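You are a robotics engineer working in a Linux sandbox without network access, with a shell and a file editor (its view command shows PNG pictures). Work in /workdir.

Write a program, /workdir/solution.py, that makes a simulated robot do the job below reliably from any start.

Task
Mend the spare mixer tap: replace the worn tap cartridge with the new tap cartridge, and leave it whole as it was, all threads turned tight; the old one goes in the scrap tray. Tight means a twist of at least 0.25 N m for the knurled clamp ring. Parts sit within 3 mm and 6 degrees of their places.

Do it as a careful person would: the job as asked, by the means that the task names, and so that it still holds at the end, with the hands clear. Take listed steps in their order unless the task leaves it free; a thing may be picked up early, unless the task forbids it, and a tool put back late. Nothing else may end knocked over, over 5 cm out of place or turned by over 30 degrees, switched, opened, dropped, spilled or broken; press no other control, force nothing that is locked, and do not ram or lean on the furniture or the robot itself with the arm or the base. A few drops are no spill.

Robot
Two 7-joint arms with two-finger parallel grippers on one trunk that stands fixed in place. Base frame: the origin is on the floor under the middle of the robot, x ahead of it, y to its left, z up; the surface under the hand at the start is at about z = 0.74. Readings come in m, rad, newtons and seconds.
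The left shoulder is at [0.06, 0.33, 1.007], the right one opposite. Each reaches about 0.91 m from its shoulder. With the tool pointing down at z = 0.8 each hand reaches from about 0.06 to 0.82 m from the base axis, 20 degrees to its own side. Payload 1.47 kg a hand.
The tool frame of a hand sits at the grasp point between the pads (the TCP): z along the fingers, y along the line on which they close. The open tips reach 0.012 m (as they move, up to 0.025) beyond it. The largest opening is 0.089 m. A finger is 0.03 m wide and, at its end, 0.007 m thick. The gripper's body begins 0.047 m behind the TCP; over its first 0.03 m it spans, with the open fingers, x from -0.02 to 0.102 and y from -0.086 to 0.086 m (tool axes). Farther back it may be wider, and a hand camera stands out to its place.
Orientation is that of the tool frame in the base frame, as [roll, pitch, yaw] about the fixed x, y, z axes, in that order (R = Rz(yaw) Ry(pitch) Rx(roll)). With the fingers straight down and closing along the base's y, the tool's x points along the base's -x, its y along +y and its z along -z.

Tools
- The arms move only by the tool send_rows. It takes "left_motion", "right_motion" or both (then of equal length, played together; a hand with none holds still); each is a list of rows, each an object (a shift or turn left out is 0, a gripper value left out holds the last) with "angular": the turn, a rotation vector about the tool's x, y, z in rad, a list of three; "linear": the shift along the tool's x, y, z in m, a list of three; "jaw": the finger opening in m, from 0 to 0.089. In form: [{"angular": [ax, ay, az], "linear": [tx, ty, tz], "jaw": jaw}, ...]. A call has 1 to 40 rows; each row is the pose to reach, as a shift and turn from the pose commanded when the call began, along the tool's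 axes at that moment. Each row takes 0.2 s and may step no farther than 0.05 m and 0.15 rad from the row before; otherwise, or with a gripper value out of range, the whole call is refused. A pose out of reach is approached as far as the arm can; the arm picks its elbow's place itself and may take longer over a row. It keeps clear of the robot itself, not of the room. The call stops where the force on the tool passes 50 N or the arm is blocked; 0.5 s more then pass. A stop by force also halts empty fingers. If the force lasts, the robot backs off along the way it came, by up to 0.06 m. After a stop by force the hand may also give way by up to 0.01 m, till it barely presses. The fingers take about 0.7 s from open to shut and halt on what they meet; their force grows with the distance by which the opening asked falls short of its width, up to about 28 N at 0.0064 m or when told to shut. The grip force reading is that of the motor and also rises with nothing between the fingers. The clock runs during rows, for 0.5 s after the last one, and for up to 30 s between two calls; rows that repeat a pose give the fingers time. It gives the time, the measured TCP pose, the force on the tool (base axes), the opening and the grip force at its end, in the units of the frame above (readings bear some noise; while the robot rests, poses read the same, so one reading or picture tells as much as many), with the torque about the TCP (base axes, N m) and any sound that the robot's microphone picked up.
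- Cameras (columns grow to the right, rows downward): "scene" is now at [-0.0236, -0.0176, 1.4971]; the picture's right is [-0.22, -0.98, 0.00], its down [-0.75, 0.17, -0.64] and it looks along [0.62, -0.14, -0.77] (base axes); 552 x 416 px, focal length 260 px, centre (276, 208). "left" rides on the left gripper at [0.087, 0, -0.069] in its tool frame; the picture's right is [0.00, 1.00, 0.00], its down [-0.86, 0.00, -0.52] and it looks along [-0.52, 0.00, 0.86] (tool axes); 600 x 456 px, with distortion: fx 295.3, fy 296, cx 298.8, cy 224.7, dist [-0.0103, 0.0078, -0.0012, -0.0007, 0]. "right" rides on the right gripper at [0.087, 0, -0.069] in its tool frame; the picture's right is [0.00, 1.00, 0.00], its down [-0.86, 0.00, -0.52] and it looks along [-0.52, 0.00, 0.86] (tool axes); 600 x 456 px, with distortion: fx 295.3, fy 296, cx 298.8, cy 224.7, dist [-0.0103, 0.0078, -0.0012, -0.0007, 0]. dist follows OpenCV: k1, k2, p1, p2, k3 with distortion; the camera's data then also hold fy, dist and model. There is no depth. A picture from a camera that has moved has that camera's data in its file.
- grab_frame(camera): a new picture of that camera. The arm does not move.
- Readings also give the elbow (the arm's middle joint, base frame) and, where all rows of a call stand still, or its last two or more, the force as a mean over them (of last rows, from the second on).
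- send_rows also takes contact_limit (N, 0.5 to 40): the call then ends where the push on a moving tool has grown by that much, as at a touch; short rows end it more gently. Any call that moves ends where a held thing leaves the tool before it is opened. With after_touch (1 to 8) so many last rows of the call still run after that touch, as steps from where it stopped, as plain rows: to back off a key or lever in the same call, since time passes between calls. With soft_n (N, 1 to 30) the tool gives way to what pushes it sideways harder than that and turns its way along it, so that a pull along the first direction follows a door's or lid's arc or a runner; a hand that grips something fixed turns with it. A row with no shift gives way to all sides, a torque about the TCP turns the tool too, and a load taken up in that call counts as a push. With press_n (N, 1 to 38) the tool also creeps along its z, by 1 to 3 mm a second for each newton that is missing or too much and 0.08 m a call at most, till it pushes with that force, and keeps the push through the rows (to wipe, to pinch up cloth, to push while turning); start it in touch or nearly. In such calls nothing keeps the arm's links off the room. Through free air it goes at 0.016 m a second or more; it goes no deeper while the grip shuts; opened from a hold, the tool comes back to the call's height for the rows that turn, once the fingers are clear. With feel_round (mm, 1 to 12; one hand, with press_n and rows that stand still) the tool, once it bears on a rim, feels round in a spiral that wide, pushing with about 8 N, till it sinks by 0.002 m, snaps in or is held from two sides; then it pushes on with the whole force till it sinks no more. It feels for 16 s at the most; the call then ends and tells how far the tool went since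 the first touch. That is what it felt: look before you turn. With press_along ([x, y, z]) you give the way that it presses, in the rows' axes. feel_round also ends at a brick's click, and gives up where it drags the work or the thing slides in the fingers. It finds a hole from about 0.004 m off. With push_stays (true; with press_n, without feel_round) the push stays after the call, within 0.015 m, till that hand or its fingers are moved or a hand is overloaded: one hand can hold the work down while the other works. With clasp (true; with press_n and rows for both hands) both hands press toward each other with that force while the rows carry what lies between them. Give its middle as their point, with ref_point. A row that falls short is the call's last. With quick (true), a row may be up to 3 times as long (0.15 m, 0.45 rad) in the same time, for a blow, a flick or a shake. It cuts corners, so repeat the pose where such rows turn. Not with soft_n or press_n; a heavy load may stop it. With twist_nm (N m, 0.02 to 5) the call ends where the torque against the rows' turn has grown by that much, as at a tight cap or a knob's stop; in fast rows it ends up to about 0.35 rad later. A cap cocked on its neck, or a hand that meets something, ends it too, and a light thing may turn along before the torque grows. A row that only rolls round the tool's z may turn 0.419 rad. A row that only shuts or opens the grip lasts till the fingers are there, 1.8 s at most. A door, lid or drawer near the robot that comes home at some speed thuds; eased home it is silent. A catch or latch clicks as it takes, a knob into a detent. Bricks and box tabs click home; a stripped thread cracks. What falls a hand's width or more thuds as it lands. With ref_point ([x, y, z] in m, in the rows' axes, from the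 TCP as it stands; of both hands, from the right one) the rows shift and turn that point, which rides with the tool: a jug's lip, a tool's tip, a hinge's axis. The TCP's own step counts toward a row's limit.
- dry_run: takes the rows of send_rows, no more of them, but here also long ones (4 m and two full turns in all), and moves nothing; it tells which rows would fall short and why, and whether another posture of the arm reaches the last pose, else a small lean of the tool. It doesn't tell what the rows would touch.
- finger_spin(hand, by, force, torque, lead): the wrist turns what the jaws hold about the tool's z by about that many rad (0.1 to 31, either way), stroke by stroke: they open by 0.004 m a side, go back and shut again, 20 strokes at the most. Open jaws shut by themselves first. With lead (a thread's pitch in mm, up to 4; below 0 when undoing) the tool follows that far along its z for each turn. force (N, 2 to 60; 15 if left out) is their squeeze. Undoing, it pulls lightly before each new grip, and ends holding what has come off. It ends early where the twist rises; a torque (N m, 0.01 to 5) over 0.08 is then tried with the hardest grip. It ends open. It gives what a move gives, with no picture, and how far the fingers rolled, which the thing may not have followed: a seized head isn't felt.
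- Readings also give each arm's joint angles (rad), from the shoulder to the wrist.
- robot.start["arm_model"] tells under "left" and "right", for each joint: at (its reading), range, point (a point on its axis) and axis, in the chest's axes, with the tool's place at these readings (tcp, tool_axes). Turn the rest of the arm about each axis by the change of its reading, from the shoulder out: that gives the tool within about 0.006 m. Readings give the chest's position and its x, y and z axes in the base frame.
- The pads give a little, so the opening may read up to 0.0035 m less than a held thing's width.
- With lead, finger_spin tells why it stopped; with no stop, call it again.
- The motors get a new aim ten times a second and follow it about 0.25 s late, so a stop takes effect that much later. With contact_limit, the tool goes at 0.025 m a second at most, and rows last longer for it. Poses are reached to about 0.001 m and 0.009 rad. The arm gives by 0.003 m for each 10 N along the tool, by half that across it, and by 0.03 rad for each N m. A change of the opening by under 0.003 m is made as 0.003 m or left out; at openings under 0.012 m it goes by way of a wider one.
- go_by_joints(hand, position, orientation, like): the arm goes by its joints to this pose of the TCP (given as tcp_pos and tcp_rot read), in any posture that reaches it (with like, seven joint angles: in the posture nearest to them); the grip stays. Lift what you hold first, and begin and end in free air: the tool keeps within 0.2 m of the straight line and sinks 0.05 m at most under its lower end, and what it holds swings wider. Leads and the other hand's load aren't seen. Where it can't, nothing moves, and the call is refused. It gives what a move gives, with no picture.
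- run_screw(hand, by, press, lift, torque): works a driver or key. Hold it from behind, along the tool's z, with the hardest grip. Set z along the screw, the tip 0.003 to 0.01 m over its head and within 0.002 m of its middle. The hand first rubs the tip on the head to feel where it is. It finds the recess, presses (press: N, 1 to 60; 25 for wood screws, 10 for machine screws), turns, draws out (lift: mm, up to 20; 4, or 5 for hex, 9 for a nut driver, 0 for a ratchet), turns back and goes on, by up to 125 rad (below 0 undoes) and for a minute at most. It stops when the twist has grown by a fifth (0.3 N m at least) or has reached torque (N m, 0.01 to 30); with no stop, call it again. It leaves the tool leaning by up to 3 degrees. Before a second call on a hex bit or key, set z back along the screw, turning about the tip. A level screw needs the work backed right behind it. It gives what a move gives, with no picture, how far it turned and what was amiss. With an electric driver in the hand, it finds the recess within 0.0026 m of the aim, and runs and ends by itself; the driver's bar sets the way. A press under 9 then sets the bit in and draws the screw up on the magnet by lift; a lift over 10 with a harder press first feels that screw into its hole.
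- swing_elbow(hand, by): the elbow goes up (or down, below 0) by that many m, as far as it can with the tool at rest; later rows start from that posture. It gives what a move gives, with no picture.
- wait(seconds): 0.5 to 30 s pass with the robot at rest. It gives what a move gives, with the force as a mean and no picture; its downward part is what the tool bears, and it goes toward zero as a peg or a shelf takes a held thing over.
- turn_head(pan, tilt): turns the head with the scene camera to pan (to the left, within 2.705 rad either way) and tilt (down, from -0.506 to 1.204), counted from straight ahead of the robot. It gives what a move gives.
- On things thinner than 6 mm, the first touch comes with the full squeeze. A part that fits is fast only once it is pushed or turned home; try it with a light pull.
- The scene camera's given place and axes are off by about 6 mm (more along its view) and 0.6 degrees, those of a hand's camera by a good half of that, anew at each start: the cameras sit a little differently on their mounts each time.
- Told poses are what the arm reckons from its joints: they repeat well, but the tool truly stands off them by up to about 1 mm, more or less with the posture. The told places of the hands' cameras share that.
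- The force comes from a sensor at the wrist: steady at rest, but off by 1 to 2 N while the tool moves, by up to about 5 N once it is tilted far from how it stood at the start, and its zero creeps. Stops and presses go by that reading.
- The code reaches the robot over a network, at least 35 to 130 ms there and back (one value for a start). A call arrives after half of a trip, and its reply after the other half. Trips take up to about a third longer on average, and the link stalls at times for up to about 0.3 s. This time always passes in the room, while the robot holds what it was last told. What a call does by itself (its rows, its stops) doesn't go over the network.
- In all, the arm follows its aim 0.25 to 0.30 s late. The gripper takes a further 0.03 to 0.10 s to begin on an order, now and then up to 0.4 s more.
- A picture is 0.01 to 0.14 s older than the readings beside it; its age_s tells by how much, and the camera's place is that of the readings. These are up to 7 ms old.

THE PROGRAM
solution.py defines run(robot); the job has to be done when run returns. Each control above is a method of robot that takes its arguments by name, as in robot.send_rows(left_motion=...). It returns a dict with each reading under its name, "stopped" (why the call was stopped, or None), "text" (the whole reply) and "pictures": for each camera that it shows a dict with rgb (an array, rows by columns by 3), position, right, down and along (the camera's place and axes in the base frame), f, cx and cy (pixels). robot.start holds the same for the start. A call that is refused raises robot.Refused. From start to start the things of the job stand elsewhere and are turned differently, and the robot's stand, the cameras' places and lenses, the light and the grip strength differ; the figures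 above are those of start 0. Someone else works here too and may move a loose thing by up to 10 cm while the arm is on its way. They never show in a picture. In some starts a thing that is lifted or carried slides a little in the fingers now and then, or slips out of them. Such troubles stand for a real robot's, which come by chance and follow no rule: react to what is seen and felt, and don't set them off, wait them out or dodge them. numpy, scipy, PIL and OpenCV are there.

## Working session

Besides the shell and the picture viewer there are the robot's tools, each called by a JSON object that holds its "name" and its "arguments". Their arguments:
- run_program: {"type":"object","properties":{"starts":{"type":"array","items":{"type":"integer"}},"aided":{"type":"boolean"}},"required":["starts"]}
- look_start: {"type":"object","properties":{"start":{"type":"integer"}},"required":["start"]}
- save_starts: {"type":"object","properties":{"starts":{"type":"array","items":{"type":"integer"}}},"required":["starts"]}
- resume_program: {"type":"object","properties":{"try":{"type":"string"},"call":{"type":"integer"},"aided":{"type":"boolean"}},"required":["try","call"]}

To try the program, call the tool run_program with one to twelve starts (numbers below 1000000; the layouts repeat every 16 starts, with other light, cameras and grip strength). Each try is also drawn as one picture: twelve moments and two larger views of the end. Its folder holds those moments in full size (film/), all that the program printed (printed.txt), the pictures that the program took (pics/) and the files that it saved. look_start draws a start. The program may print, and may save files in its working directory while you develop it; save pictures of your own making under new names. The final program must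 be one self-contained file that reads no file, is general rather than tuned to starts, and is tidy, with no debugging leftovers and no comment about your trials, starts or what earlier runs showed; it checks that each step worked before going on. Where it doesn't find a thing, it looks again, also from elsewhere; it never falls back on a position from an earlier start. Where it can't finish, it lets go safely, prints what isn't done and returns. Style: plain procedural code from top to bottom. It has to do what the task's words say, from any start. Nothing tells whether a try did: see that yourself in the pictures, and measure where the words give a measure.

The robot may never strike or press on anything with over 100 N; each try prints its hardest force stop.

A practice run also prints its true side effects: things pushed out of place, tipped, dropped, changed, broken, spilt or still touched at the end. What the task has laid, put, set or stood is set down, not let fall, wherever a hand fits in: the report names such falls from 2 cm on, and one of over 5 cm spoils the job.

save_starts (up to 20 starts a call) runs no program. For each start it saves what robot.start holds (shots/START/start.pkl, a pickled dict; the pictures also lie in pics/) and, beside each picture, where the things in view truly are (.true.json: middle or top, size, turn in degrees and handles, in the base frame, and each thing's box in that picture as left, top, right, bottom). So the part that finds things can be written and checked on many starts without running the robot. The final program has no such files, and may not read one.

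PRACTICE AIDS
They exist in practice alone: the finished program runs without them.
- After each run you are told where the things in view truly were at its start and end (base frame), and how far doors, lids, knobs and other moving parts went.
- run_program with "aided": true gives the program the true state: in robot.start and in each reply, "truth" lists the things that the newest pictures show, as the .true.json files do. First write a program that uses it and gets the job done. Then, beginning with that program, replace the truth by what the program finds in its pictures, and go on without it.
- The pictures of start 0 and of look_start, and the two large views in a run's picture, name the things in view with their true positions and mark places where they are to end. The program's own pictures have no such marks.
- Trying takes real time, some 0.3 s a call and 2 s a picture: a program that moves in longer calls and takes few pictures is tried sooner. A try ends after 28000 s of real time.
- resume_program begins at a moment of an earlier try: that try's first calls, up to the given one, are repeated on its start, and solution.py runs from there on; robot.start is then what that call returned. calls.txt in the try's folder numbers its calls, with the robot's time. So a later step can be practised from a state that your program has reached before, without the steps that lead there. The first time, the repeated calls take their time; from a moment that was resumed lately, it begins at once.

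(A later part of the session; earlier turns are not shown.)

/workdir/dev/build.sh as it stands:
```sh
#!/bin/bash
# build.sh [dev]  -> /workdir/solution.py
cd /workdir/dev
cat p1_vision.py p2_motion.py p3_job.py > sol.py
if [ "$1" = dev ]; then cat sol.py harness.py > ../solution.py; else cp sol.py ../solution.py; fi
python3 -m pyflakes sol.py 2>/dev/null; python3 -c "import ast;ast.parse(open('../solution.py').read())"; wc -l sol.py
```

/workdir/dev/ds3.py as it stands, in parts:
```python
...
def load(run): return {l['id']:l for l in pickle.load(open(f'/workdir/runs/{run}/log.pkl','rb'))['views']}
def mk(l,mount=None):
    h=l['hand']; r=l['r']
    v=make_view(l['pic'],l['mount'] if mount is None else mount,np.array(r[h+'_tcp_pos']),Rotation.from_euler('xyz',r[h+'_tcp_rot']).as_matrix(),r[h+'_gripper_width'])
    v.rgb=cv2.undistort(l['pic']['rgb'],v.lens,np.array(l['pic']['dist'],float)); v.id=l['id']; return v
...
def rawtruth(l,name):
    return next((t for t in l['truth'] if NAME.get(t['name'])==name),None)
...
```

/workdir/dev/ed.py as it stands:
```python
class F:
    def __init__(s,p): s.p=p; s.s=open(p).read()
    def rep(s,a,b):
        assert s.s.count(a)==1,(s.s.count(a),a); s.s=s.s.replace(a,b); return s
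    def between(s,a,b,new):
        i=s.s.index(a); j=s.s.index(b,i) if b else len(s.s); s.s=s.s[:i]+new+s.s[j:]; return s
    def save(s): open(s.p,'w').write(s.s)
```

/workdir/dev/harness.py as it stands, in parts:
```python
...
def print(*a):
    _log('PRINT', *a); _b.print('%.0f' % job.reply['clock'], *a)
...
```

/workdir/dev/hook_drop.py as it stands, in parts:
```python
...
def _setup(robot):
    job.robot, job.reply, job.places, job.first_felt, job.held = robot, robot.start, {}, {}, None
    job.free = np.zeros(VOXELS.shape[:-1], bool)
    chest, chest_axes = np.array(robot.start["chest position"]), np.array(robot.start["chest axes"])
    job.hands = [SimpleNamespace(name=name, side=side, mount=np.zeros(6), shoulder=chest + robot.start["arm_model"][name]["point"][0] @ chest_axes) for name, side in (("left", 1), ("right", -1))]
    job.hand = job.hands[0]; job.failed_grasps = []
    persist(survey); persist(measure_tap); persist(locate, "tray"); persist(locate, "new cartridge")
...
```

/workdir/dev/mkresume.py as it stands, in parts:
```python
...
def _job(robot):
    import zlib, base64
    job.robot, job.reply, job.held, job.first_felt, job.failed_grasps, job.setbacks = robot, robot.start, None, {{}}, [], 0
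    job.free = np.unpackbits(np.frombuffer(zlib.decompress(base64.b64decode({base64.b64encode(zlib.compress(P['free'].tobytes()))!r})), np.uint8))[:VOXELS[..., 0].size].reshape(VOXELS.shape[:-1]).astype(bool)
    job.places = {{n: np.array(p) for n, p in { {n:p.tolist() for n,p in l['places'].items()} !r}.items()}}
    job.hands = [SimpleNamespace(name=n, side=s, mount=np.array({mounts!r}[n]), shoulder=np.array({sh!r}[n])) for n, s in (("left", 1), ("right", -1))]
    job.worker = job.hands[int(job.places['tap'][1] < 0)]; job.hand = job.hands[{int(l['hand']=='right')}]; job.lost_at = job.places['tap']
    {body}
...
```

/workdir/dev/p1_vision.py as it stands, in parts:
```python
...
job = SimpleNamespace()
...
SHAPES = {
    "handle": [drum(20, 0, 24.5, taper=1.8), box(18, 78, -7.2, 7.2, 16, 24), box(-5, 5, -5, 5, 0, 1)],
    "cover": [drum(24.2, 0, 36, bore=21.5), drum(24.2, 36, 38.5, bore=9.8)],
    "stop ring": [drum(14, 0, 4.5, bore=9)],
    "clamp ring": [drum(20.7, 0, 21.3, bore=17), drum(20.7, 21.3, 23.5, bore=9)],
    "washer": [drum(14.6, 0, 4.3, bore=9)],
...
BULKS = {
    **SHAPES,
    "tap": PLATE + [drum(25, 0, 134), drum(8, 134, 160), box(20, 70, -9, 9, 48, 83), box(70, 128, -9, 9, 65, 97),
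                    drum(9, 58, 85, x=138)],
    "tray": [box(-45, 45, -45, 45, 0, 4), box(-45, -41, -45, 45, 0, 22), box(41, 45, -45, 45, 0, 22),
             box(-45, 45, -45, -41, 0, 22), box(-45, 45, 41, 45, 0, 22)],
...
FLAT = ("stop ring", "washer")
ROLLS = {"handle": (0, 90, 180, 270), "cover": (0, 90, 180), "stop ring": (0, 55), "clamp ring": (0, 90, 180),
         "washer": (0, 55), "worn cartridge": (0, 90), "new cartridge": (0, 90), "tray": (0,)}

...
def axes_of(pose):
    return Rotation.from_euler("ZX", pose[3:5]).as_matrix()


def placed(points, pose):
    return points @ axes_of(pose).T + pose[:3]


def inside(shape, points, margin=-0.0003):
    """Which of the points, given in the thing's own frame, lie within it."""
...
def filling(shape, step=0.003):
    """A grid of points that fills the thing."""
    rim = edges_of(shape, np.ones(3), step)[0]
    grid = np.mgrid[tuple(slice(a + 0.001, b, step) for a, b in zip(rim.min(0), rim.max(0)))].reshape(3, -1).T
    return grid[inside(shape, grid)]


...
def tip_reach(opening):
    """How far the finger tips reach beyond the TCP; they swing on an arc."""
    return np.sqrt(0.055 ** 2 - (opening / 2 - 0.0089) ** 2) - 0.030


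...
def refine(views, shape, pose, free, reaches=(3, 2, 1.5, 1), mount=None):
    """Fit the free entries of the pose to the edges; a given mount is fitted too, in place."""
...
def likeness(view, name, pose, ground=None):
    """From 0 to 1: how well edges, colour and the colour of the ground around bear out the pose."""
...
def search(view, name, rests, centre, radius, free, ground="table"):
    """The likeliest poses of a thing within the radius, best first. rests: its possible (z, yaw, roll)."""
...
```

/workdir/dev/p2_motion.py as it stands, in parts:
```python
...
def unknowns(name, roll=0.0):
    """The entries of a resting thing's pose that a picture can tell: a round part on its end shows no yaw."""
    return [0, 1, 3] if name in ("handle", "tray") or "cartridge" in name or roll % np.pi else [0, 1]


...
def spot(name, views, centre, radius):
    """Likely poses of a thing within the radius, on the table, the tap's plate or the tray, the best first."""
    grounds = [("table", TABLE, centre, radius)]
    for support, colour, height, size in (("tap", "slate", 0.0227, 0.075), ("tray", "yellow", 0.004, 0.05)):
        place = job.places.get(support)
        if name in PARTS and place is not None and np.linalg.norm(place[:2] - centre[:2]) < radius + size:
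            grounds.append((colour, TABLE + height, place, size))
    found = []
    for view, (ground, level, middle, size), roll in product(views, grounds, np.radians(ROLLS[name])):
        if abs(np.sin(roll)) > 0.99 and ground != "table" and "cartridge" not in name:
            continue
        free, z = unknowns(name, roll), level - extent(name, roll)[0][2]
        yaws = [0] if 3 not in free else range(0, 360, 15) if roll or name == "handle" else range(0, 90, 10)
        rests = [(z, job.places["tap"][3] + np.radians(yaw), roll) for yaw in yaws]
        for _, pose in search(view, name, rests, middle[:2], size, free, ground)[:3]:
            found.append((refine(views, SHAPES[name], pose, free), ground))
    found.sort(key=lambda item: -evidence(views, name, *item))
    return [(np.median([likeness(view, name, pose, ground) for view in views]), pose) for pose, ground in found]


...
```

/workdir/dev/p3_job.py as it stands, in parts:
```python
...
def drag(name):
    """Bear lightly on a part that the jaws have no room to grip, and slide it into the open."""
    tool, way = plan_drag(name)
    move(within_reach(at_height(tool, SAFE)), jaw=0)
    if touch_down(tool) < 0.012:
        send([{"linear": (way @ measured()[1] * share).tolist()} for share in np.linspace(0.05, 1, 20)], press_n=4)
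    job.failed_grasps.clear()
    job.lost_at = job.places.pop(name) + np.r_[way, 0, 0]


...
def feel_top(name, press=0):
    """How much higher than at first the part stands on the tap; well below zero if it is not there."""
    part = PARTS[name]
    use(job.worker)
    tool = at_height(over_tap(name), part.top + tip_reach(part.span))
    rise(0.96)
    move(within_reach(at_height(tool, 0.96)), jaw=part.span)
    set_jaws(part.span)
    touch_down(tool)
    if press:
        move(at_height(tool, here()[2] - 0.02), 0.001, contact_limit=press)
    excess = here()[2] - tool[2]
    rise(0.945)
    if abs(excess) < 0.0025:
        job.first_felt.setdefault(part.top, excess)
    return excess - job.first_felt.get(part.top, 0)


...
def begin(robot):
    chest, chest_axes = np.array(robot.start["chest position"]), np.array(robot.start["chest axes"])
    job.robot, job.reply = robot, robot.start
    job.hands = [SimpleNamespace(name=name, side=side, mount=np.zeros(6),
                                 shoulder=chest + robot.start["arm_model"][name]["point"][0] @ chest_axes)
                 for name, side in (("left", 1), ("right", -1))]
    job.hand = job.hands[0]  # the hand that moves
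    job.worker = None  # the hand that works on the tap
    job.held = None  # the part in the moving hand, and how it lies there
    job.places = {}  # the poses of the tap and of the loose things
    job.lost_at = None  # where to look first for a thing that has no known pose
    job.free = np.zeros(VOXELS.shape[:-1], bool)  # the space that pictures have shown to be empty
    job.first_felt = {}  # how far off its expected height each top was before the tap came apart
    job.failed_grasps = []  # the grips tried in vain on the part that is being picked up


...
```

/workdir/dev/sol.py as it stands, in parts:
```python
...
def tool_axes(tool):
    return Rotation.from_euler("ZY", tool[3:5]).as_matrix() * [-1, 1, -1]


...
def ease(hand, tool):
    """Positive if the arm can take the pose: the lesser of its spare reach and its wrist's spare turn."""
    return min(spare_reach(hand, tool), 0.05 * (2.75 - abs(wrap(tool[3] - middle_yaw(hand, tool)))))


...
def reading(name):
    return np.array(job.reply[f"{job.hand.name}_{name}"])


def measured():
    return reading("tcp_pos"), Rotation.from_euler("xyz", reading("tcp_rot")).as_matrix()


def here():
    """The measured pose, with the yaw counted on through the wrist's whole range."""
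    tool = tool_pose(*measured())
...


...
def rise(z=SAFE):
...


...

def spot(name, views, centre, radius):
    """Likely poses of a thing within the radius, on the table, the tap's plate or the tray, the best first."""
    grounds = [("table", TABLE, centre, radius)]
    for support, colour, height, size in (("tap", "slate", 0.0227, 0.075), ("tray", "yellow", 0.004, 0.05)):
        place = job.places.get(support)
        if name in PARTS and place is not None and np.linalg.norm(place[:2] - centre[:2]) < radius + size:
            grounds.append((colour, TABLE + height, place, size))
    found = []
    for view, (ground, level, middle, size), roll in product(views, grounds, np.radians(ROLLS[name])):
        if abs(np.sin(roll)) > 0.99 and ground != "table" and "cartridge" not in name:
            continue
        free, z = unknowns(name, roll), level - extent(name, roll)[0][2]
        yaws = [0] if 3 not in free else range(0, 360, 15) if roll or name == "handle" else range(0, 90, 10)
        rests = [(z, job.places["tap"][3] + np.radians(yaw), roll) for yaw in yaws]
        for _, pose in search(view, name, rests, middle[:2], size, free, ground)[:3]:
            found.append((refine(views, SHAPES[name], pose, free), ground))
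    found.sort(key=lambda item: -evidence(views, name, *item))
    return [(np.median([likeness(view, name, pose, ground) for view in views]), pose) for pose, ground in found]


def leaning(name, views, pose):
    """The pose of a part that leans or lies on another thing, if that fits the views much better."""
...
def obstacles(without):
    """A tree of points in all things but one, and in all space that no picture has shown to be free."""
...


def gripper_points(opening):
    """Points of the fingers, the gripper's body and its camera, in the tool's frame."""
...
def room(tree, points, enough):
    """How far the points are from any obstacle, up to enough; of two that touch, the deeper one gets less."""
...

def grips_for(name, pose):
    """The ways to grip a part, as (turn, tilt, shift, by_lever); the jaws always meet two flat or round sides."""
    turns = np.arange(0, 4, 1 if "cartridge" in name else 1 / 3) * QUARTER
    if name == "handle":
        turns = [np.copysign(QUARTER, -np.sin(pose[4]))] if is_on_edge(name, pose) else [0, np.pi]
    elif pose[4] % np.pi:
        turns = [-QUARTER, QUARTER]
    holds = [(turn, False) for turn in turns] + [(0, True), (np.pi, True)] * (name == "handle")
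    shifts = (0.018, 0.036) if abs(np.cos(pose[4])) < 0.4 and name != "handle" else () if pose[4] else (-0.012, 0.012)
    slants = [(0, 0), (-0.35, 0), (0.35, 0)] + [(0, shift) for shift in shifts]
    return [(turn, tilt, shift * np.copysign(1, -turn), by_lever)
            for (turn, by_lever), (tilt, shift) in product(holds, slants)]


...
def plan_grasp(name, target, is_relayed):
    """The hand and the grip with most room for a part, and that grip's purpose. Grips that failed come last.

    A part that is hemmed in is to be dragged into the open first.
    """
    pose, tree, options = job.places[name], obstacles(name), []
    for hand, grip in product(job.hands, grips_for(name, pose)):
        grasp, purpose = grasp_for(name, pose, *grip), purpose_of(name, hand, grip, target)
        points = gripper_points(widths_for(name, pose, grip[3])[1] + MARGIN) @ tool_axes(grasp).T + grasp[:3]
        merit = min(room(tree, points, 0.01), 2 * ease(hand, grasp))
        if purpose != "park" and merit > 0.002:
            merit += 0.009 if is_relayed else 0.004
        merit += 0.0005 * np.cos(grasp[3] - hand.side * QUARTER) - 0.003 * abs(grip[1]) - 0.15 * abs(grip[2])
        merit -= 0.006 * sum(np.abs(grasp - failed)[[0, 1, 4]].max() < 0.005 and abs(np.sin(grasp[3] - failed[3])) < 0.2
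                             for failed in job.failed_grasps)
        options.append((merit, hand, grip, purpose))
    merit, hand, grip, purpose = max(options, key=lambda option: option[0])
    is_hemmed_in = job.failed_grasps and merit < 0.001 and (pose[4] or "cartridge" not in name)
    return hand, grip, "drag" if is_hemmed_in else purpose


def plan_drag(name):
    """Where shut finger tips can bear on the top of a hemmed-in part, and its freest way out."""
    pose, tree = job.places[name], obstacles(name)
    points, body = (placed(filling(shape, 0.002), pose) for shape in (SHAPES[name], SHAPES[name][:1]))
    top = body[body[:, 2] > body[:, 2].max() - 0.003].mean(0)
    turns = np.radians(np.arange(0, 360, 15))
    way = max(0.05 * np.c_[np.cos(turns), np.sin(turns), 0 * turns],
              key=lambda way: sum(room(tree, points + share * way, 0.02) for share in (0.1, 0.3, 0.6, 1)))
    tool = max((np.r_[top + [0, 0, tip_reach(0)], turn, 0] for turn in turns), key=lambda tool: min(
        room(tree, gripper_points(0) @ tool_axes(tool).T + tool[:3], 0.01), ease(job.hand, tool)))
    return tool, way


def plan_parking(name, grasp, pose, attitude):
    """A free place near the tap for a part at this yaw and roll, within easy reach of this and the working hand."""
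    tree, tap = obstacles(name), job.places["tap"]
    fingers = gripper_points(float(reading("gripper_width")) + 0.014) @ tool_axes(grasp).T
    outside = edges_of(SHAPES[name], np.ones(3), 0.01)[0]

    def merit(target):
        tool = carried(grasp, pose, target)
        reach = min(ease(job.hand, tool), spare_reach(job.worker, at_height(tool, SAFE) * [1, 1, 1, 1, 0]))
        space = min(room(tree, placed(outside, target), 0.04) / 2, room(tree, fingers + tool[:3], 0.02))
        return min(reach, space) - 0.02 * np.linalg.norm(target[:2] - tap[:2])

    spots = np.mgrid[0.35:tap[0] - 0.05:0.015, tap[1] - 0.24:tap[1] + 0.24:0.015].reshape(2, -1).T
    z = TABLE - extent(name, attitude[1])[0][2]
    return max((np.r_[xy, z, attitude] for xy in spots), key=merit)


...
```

View /workdir/pics/b.png

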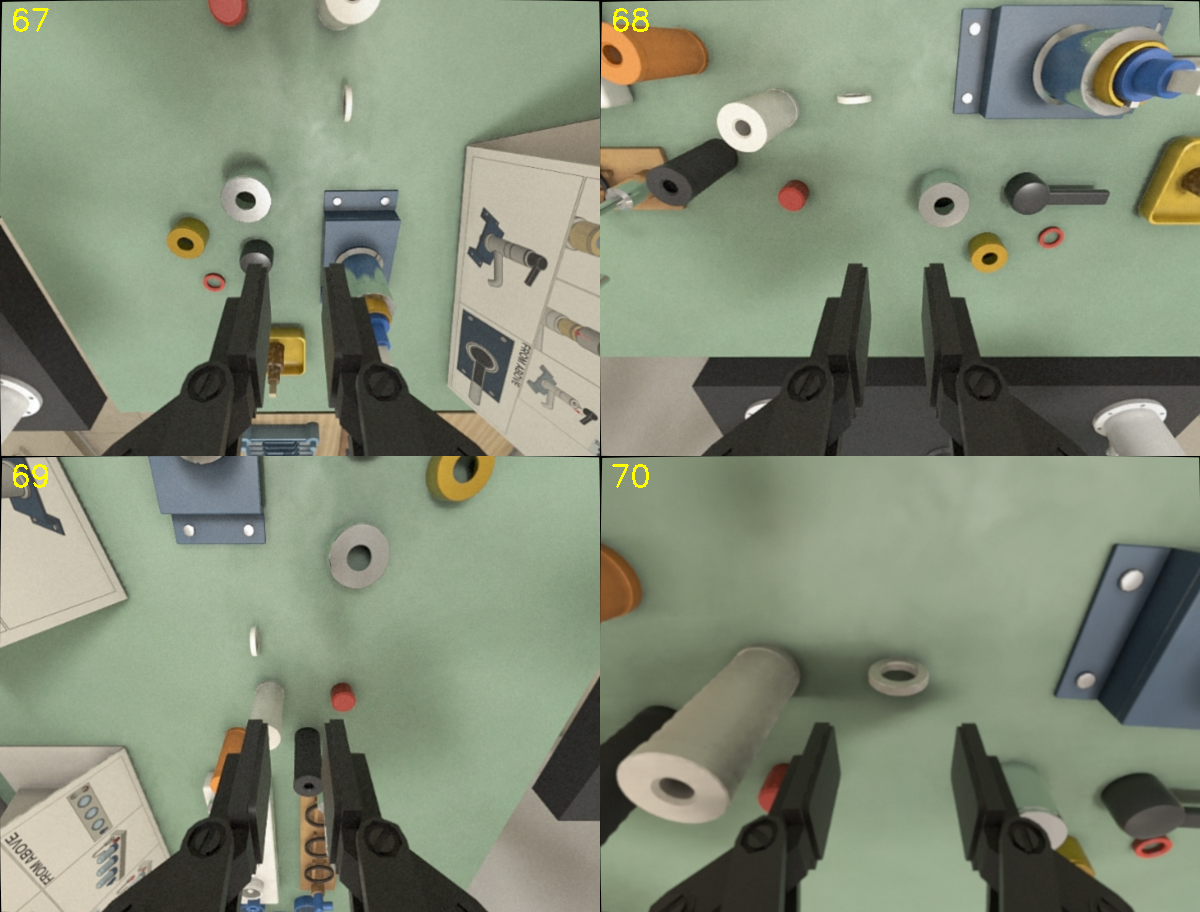

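View /workdir/pics/a.png

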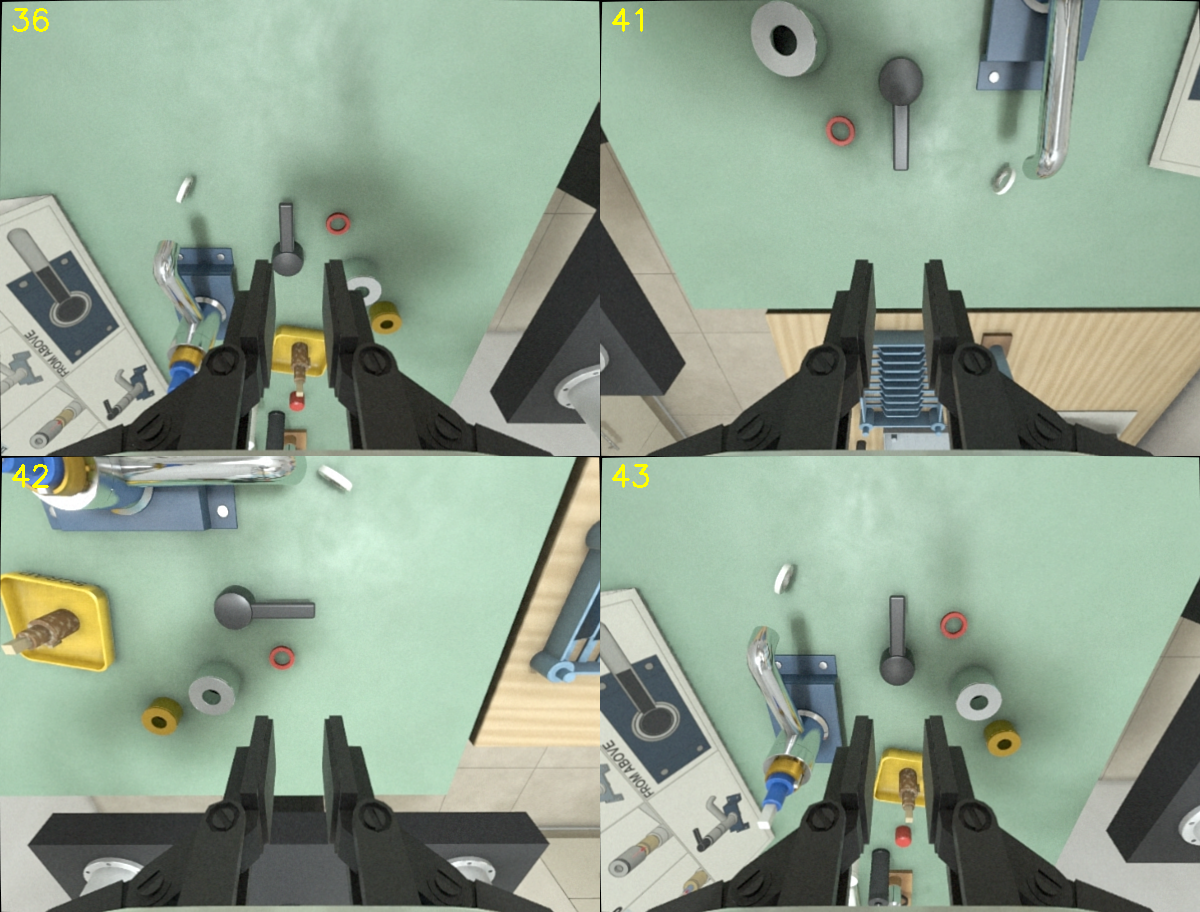

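```bash
cd /workdir/dev; mkdir -p bak11; cp p1_vision.py p2_motion.py p3_job.py bak11/; cat > edit12.py <<'EOF'
from ed import F
f=F('p1_vision.py')
f.rep('''ROLLS = {"handle": (0, 90, 180, 270), "cover": (0, 90, 180), "stop ring": (0, 55), "clamp ring": (0, 90, 180),
         "washer": (0, 55), "worn''','''ROLLS = {"handle": (0, 90, 180, 270), "cover": (0, 90, 180), "stop ring": (0, 55, 90), "clamp ring": (0, 90, 180),
         "washer": (0, 55, 90), "worn''')
f.save()
f=F('p2_motion.py')
f.rep('''    return reading("tcp_pos"), Rotation.from_euler("xyz", reading("tcp_rot")).as_matrix()
''','''    """The tool's position and axes, without the error in height that its first touch has shown."""
    return reading("tcp_pos") - [0, 0, job.hand.error], Rotation.from_euler("xyz", reading("tcp_rot")).as_matrix()
''')
f.rep('''def spot(name, views, centre, radius):''','''def is_possible(name, pose):
    """No thing lies within another one, however much that looks like it."""
    points = placed(filling(BULKS[name], 0.002), pose)
    return all(inside(BULKS[other], (points - place[:3]) @ axes_of(place), 0).mean() < 0.15
               for other, place in job.places.items() if other != name)


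def spot(name, views, centre, radius):''')
f.rep('''        if abs(np.sin(roll)) > 0.99 and ground != "table" and "cartridge" not in name:
            continue
''','')
f.rep('''        for _, pose in search(view, name, rests, middle[:2], size, free, ground)[:3]:
            found.append((refine(views, SHAPES[name], pose, free), ground))
''','''        poses = [pose for _, pose in search(view, name, rests, middle[:2], size, free, ground)
                 if is_possible(name, pose)]
        found += [(refine(views, SHAPES[name], pose, free), ground) for pose in poses[:3]]
''')
f.rep('''def grips_for(name, pose):''','''def is_on_rim(name, pose):
    return name in FLAT and abs(np.cos(pose[4])) < 0.25


def grips_for(name, pose):''')
f.rep('''    A part that is hemmed in is to be dragged into the open first.
''','''    A part that is hemmed in is to be dragged into the open first, and a flat ring on its rim to be pushed over.
''')
f.rep('''"drag" if is_hemmed_in else purpose''','''"drag" if is_hemmed_in or is_on_rim(name, pose) else purpose''')
f.between('def plan_drag(name):','def plan_parking','''def plan_drag(name):
    """Where shut finger tips come down on a part, or behind a ring on its rim, and their freest way from there."""
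    pose, tree = job.places[name], obstacles(name)
    points, body = (placed(filling(shape, 0.002), pose) for shape in (SHAPES[name], SHAPES[name][:1]))
    top = body[body[:, 2] > body[:, 2].max() - 0.003].mean(0) + [0, 0, tip_reach(0)]
    turns = np.radians(np.arange(0, 360, 15))
    ways = 0.05 * np.c_[np.cos(turns), np.sin(turns), 0 * turns]
    if is_on_rim(name, pose):
        ways = ways[np.abs(ways @ axes_of(pose)[:, 2]) > 0.04]

    def merit(drag):
        tool, way = drag
        fingers = gripper @ tool_axes(tool).T + tool[:3]
        return min(room(tree, np.vstack([fingers, fingers + way]), 0.01), ease(job.hand, tool))

    gripper = gripper_points(0)
    ways = sorted(ways, key=lambda way: -sum(room(tree, points + share * way, 0.02) for share in (0.1, 0.3, 0.6, 1)))
    return max(((np.r_[top - 0.45 * way * is_on_rim(name, pose), turn, 0], way)
                for way, turn in product(ways[:4], turns)), key=merit)


''')
f.save()
f=F('p3_job.py')
f.rep('''    """Bear lightly on a part that the jaws have no room to grip, and slide it into the open."""''','''    """Slide a part that the jaws cannot grip as it lies with a light press of the finger tips."""''')
f.rep('''    excess = here()[2] - tool[2]
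    rise(0.945)
    if abs(excess) < 0.0025:
''','''    if not job.first_felt:
        job.hand.error = here()[2] - tool[2]
    excess = here()[2] - tool[2]
    rise(0.945)
    if abs(excess) < 0.002:
''')
f.rep('''mount=np.zeros(6),
''','''mount=np.zeros(6), error=0.0,
''')
f.save()
EOF
python3 edit12.py && ./build.sh dev; awk 'length>120' sol.py; sed -i 's/side=s, mount=np.array/side=s, error=0.0, mount=np.array/' mkresume.py; sed -i 's/mount=np.zeros(6), shoulder/mount=np.zeros(6), error=0.0, shoulder/' hook_drop.py
cat > t23.py <<'EOF'
from ds3 import *
import time
def F(p): return '[%.1f %.1f %.1f %.0f %.0f]' % (*(p[:3] * 1000), *np.degrees(p[3:]))
for run,single,triples in (('040_start63',range(36,46),[(67,68,69)]),('040_start65',range(35,44),[(41,42,43)])):
    L=load(run)
    for i in single:
        job.places={n:p for n,p in L[i]['places'].items() if n!='washer'}; v=mk(L[i]); t=time.time()
        c=np.array(L[i]['r'][L[i]['hand']+'_tcp_pos'][:2]); f=spot('washer',[v],c,0.25); rt=rawtruth(L[i],'washer')
        print(run,i,'%.1fs'%(time.time()-t),rt and rt['centre'],[(round(float(s),2),F(p)) for s,p in f[:3]])
    for tr in triples:
        vs=[mk(L[i]) for i in tr]; c=np.array(rawtruth(L[tr[0]],'washer')['centre'])
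        for s,p in spot('washer',vs,c,0.04)[:1]: q=leaning('washer',vs,p); print(' triple',round(s,2),F(p),F(q),[round(float(likeness(v,'washer',q)),2) for v in vs])
fake=np.array([.593,-.022,.752,np.radians(615),np.radians(55)]); pts=placed(filling(BULKS['washer'],0.002),fake)
print({o:round(float(inside(BULKS[o],(pts-p[:3])@axes_of(p),0).mean()),2) for o,p in job.places.items()})
EOF
OMP_NUM_THREADS=1 python3 t23.py
```

```text
1230 sol.py
040_start63 36 1.0s [0.501, 0.136, 0.743] [(0.55, '[499.5 136.0 740.0 270 0]'), (0.34, '[500.3 150.3 754.6 359 90]'), (0.32, '[499.8 146.0 754.6 539 90]')]
040_start63 37 5.3s None [(0.29, '[655.0 -2.7 777.3 352 90]'), (0.19, '[656.4 -143.4 754.6 465 90]'), (0.19, '[668.7 -58.2 777.3 464 90]')]
040_start63 38 5.6s [0.625, 0.144, 0.755] [(0.25, '[677.2 -2.4 777.3 283 90]'), (0.21, '[651.5 27.5 774.7 425 55]'), (0.2, '[654.8 27.7 774.7 302 55]')]
040_start63 39 5.4s None [(0.37, '[668.8 -16.2 777.3 474 90]'), (0.24, '[657.5 -145.7 754.6 286 90]'), (0.26, '[653.4 -140.4 754.6 450 90]')]
040_start63 40 5.8s [0.625, 0.144, 0.755] [(0.31, '[670.1 2.7 777.3 302 90]'), (0.28, '[655.4 -91.0 777.3 451 90]'), (0.23, '[629.4 0.7 774.7 606 55]')]
040_start63 41 4.0s None [(0.4, '[655.3 0.7 777.3 328 90]'), (0.33, '[649.2 -0.4 777.3 507 90]'), (0.32, '[651.6 3.2 777.3 327 90]')]
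040_start63 42 4.3s [0.625, 0.144, 0.755] [(0.33, '[623.8 138.2 754.6 267 90]'), (0.22, '[764.8 -24.8 752.0 462 55]'), (0.26, '[740.9 82.9 752.0 450 55]')]
040_start63 43 3.1s None [(0.2, '[646.7 -102.3 774.7 458 55]'), (0.21, '[640.8 -170.1 740.0 270 0]'), (0.18, '[645.1 -164.7 740.0 270 0]')]
040_start63 44 3.6s [0.625, 0.144, 0.755] [(0.21, '[671.5 44.3 777.3 615 90]'), (0.15, '[645.4 -104.6 762.7 270 0]'), (0.14, '[631.7 -103.0 774.7 538 55]')]
040_start63 45 2.2s None [(0.23, '[526.3 -94.6 752.0 467 55]'), (0.21, '[527.2 -93.2 752.0 449 55]'), (0.21, '[706.7 -160.5 752.0 440 55]')]
 triple 0.52 [622.1 143.9 754.6 453 90] [622.1 143.9 754.6 453 90] [0.52, 0.56, 0.48]
040_start65 35 0.7s [0.575, -0.09, 0.743] [(0.26, '[575.3 -89.8 740.0 270 0]'), (0.25, '[573.9 -102.1 754.6 547 90]'), (0.23, '[573.5 -101.1 754.6 352 90]')]
040_start65 36 2.5s [0.697, -0.049, 0.755] [(0.65, '[718.3 151.7 777.3 428 90]'), (0.42, '[697.6 -51.0 754.6 428 90]'), (0.65, '[722.2 150.5 777.3 608 90]')]
040_start65 37 5.2s None [(0.25, '[734.0 154.2 777.3 269 90]'), (0.22, '[687.7 179.0 774.7 539 55]'), (0.19, '[687.8 179.2 774.7 540 55]')]
040_start65 38 3.6s [0.697, -0.049, 0.755] [(0.59, '[696.1 -48.9 754.6 422 90]'), (0.56, '[699.8 -51.0 754.6 602 90]'), (0.29, '[679.7 151.6 777.3 371 90]')]
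040_start65 39 5.1s [0.697, -0.049, 0.755] [(0.35, '[711.3 146.7 777.3 322 90]'), (0.27, '[686.0 143.6 777.3 570 90]'), (0.25, '[682.4 144.0 777.3 416 90]')]
040_start65 40 1.6s [0.697, -0.049, 0.755] [(0.41, '[695.3 -47.6 754.6 421 90]'), (0.41, '[695.3 -47.6 754.6 422 90]'), (0.4, '[699.1 -49.8 754.6 601 90]')]
040_start65 41 3.3s [0.697, -0.049, 0.755] [(0.43, '[699.6 -49.5 754.6 602 90]'), (0.42, '[699.6 -49.6 754.6 602 90]'), (0.39, '[696.1 -47.1 754.6 425 90]')]
040_start65 42 3.3s [0.697, -0.049, 0.755] [(0.38, '[696.2 -48.5 754.6 423 90]'), (0.36, '[700.2 -50.4 754.6 604 90]'), (0.21, '[701.0 22.9 754.6 276 90]')]
040_start65 43 3.1s [0.697, -0.049, 0.755] [(0.51, '[698.9 -50.8 754.6 602 90]'), (0.45, '[695.8 -47.8 754.6 422 90]'), (0.34, '[586.7 -19.5 752.0 435 55]')]
 triple 0.4 [699.4 -50.1 754.6 602 90] [699.4 -50.1 754.6 602 90] [0.4, 0.36, 0.52]
{'tap': 0.0, 'tray': 0.0, 'handle': 0.3, 'cover': 0.0, 'stop ring': 0.0, 'clamp ring': 0.0, 'worn cartridge': 0.0}
```

```bash
cd /workdir/dev; cat > edit13.py <<'EOF'
from ed import F
F('p2_motion.py').rep('''        free, z = unknowns(name, roll), level''','''        if abs(np.sin(roll)) > 0.99 and ground == "slate" and "cartridge" not in name:
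            continue
        free, z = unknowns(name, roll), level''').save()
EOF
python3 edit13.py; ./build.sh dev; cat > t24.py <<'EOF'
from ds3 import *
import time
from multiprocessing import Pool
def F(p): return '[%.0f %.0f %.0f %.0f %.0f]' % (*(p[:3] * 1000), *np.degrees(p[3:]))
def one(a):
    run,name=a; L=load(run); out=[]
    for i,l in L.items():
        r=l['r']; tcp=np.array(r[l['hand']+'_tcp_pos']); rt=rawtruth(l,name)
        if tcp[2]<0.96 or 'tap' not in l['places'] or rt is None or rt['centre'][2]>0.79 or np.linalg.norm(tcp[:2]-rt['centre'][:2])>0.2: continue
        job.places={n:p for n,p in l['places'].items() if n!=name}; v=mk(l)
        f=spot(name,[v],tcp[:2],0.25); d=[np.linalg.norm(p[:2]-rt['centre'][:2]) for s,p in f]
        good=[s for (s,p),x in zip(f,d) if x<0.012]; bad=[(round(float(s),2),F(p)) for (s,p),x in zip(f,d) if x>0.03 and s>0.35]
        out.append((run,name,i,rt['tilt'],round(float(np.linalg.norm(tcp[:2]-rt['centre'][:2])),2),round(float(good[0]),2) if good else 0,bool(f) and d[0]<0.012 and abs(np.degrees(f[0][1][4])-min(rt['tilt'],180-rt['tilt']))<20,bad[:1]))
        if len(out)>=(14 if run[-2:] in('63','65') and name=='washer' else 4): break
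    return out
if __name__=='__main__':
    jobs=[(f'040_start{s}',n) for s in (58,59,60,61,62,63,64,65,66,67,68,71) for n in FLAT]
    R=[x for o in Pool(4).map(one,jobs) for x in o]
    print(len(R),'top right',sum(x[6] for x in R),'clear',sum(x[5]>0.35 for x in R),'with false',sum(bool(x[7]) for x in R))
    for x in R:
        if not x[6] or x[7]: print(x)
EOF
OMP_NUM_THREADS=1 timeout 550 python3 t24.py | cut -c1-130
```

```text
1232 sol.py
116 top right 98 clear 100 with false 9
('040_start58', 'stop ring', 25, 0, 0.15, 0, False, [])
('040_start58', 'stop ring', 26, 0, 0.15, 0, False, [])
('040_start58', 'washer', 31, 0, 0.12, 0.75, np.True_, [(0.42, '[588 -49 775 381 55]')])
('040_start58', 'washer', 32, 0, 0.12, 0.67, np.False_, [(0.41, '[591 -48 775 371 55]')])
('040_start59', 'stop ring', 31, 0, 0.12, 0, np.False_, [])
('040_start61', 'stop ring', 27, 0, 0.11, 0.77, np.True_, [(0.35, '[482 216 740 271 0]')])
('040_start62', 'stop ring', 26, 0, 0.15, 0, False, [])
('040_start62', 'stop ring', 27, 0, 0.15, 0, False, [])
('040_start62', 'washer', 24, 0, 0.0, 0.76, np.True_, [(0.36, '[586 -49 775 368 55]')])
('040_start63', 'stop ring', 25, 0, 0.15, 0, False, [])
('040_start63', 'stop ring', 26, 0, 0.15, 0, False, [])
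('040_start63', 'washer', 23, 0, 0.0, 0.78, np.True_, [(0.44, '[645 4 775 354 55]')])
('040_start63', 'washer', 28, 0, 0.1, 0.79, np.True_, [(0.37, '[645 3 775 341 55]')])
('040_start63', 'washer', 29, 0, 0.1, 0.78, np.True_, [(0.38, '[643 3 775 346 55]')])
('040_start63', 'washer', 31, 0, 0.1, 0.7, np.False_, [])
('040_start63', 'washer', 38, 90, 0.17, 0, np.False_, [])
('040_start63', 'washer', 40, 90, 0.15, 0, np.False_, [])
('040_start63', 'washer', 47, 90, 0.19, 0, np.False_, [])
('040_start63', 'washer', 50, 90, 0.06, 0.5, np.True_, [(0.4, '[652 3 775 329 55]')])
('040_start63', 'washer', 53, 90, 0.14, 0, np.False_, [])
('040_start64', 'stop ring', 32, 0, 0.14, 0, False, [])
('040_start64', 'stop ring', 33, 0, 0.14, 0, False, [])
('040_start65', 'washer', 39, 90, 0.15, 0, np.False_, [])
('040_start65', 'washer', 47, 90, 0.16, 0, np.False_, [])
('040_start71', 'washer', 26, 0, 0.19, 0.73, np.True_, [(0.39, '[636 -0 775 396 55]')])
('040_start71', 'washer', 27, 0, 0.19, 0.64, np.False_, [])
```

```bash
cd /workdir; ls; ls dev; cat dev/build.sh; cat dev/mkresume.py; ls runs | tail -20
```

```text
dev
pics
runs
shots
solution.py
start0
summ.py
aided1.py
bak11
bak7
bak9
build.sh
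crop.py
ds.py
ds2.py
ds3.py
e1.py
e2.py
e3.py
e4.py
e5.py
ed.py
edit1.py
edit10.py
edit11.py
edit12.py
edit13.py
edit2.py
edit3.py
edit4.py
edit5.py
edit6.py
edit7.py
edit8.py
edit9.py
harness.py
hook_data.py
hook_drop.py
hook_top.py
hook_tq.py
lib0.py
mkresume.py
mont.py
mounts.pkl
o0.txt
o1.txt
p1.bak
p1_vision.py
p2.bak
p2_motion.py
p3.bak
p3_job.py
show.sh
slides.py
sol.py
solold.py
t1.py
t10.py
t11.py
t12.py
t13.py
t14.py
t15.py
t16.py
t17.py
t18.py
t19.py
t2.py
t20.py
t21.py
t22.py
t23.py
t24.py
t3.py
t4.py
t5.py
t6.py
t7.out
t7.py
t8.py
t9.py
vis0.py
vis1.py
#!/bin/bash
# build.sh [dev]  -> /workdir/solution.py
cd /workdir/dev
cat p1_vision.py p2_motion.py p3_job.py > sol.py
if [ "$1" = dev ]; then cat sol.py harness.py > ../solution.py; else cp sol.py ../solution.py; fi
python3 -m pyflakes sol.py 2>/dev/null; python3 -c "import ast;ast.parse(open('../solution.py').read())"; wc -l sol.py
# mkresume.py run view 'python body' : appends a hook that restores the state as it was at that view
import sys,pickle,zlib,base64,numpy as np
run,vid,body=sys.argv[1],int(sys.argv[2]),sys.argv[3]
P=pickle.load(open(f'/workdir/runs/{run}/log.pkl','rb')); V={x['id']:x for x in P['views']}; l=V[vid]
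st=pickle.load(open('/workdir/shots/0/start.pkl','rb'))
mounts={x['hand']:x['mount'].tolist() for x in P['views'] if x['id']<=vid}
sh={n:(np.array(l['r']['chest position'])+st['arm_model'][n]['point'][0]@np.array(l['r']['chest axes'])).tolist() for n in ('left','right')}
open('/workdir/solution.py','a').write(f'''
def _job(robot):
    import zlib, base64
    job.robot, job.reply, job.held, job.first_felt, job.failed_grasps, job.setbacks = robot, robot.start, None, {{}}, [], 0
    job.free = np.unpackbits(np.frombuffer(zlib.decompress(base64.b64decode({base64.b64encode(zlib.compress(P['free'].tobytes()))!r})), np.uint8))[:VOXELS[..., 0].size].reshape(VOXELS.shape[:-1]).astype(bool)
    job.places = {{n: np.array(p) for n, p in { {n:p.tolist() for n,p in l['places'].items()} !r}.items()}}
    job.hands = [SimpleNamespace(name=n, side=s, error=0.0, mount=np.array({mounts!r}[n]), shoulder=np.array({sh!r}[n])) for n, s in (("left", 1), ("right", -1))]
    job.worker = job.hands[int(job.places['tap'][1] < 0)]; job.hand = job.hands[{int(l['hand']=='right')}]; job.lost_at = job.places['tap']
    {body}
_run = _job
''')
print('call',l['call'])
032_start55
033_start55
034_start55
035_start55
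036_start55
037_start56
038_start56
039_start56
040_start58
040_start59
040_start60
040_start61
040_start62
040_start63
040_start64
040_start65
040_start66
040_start67
040_start68
040_start71
```

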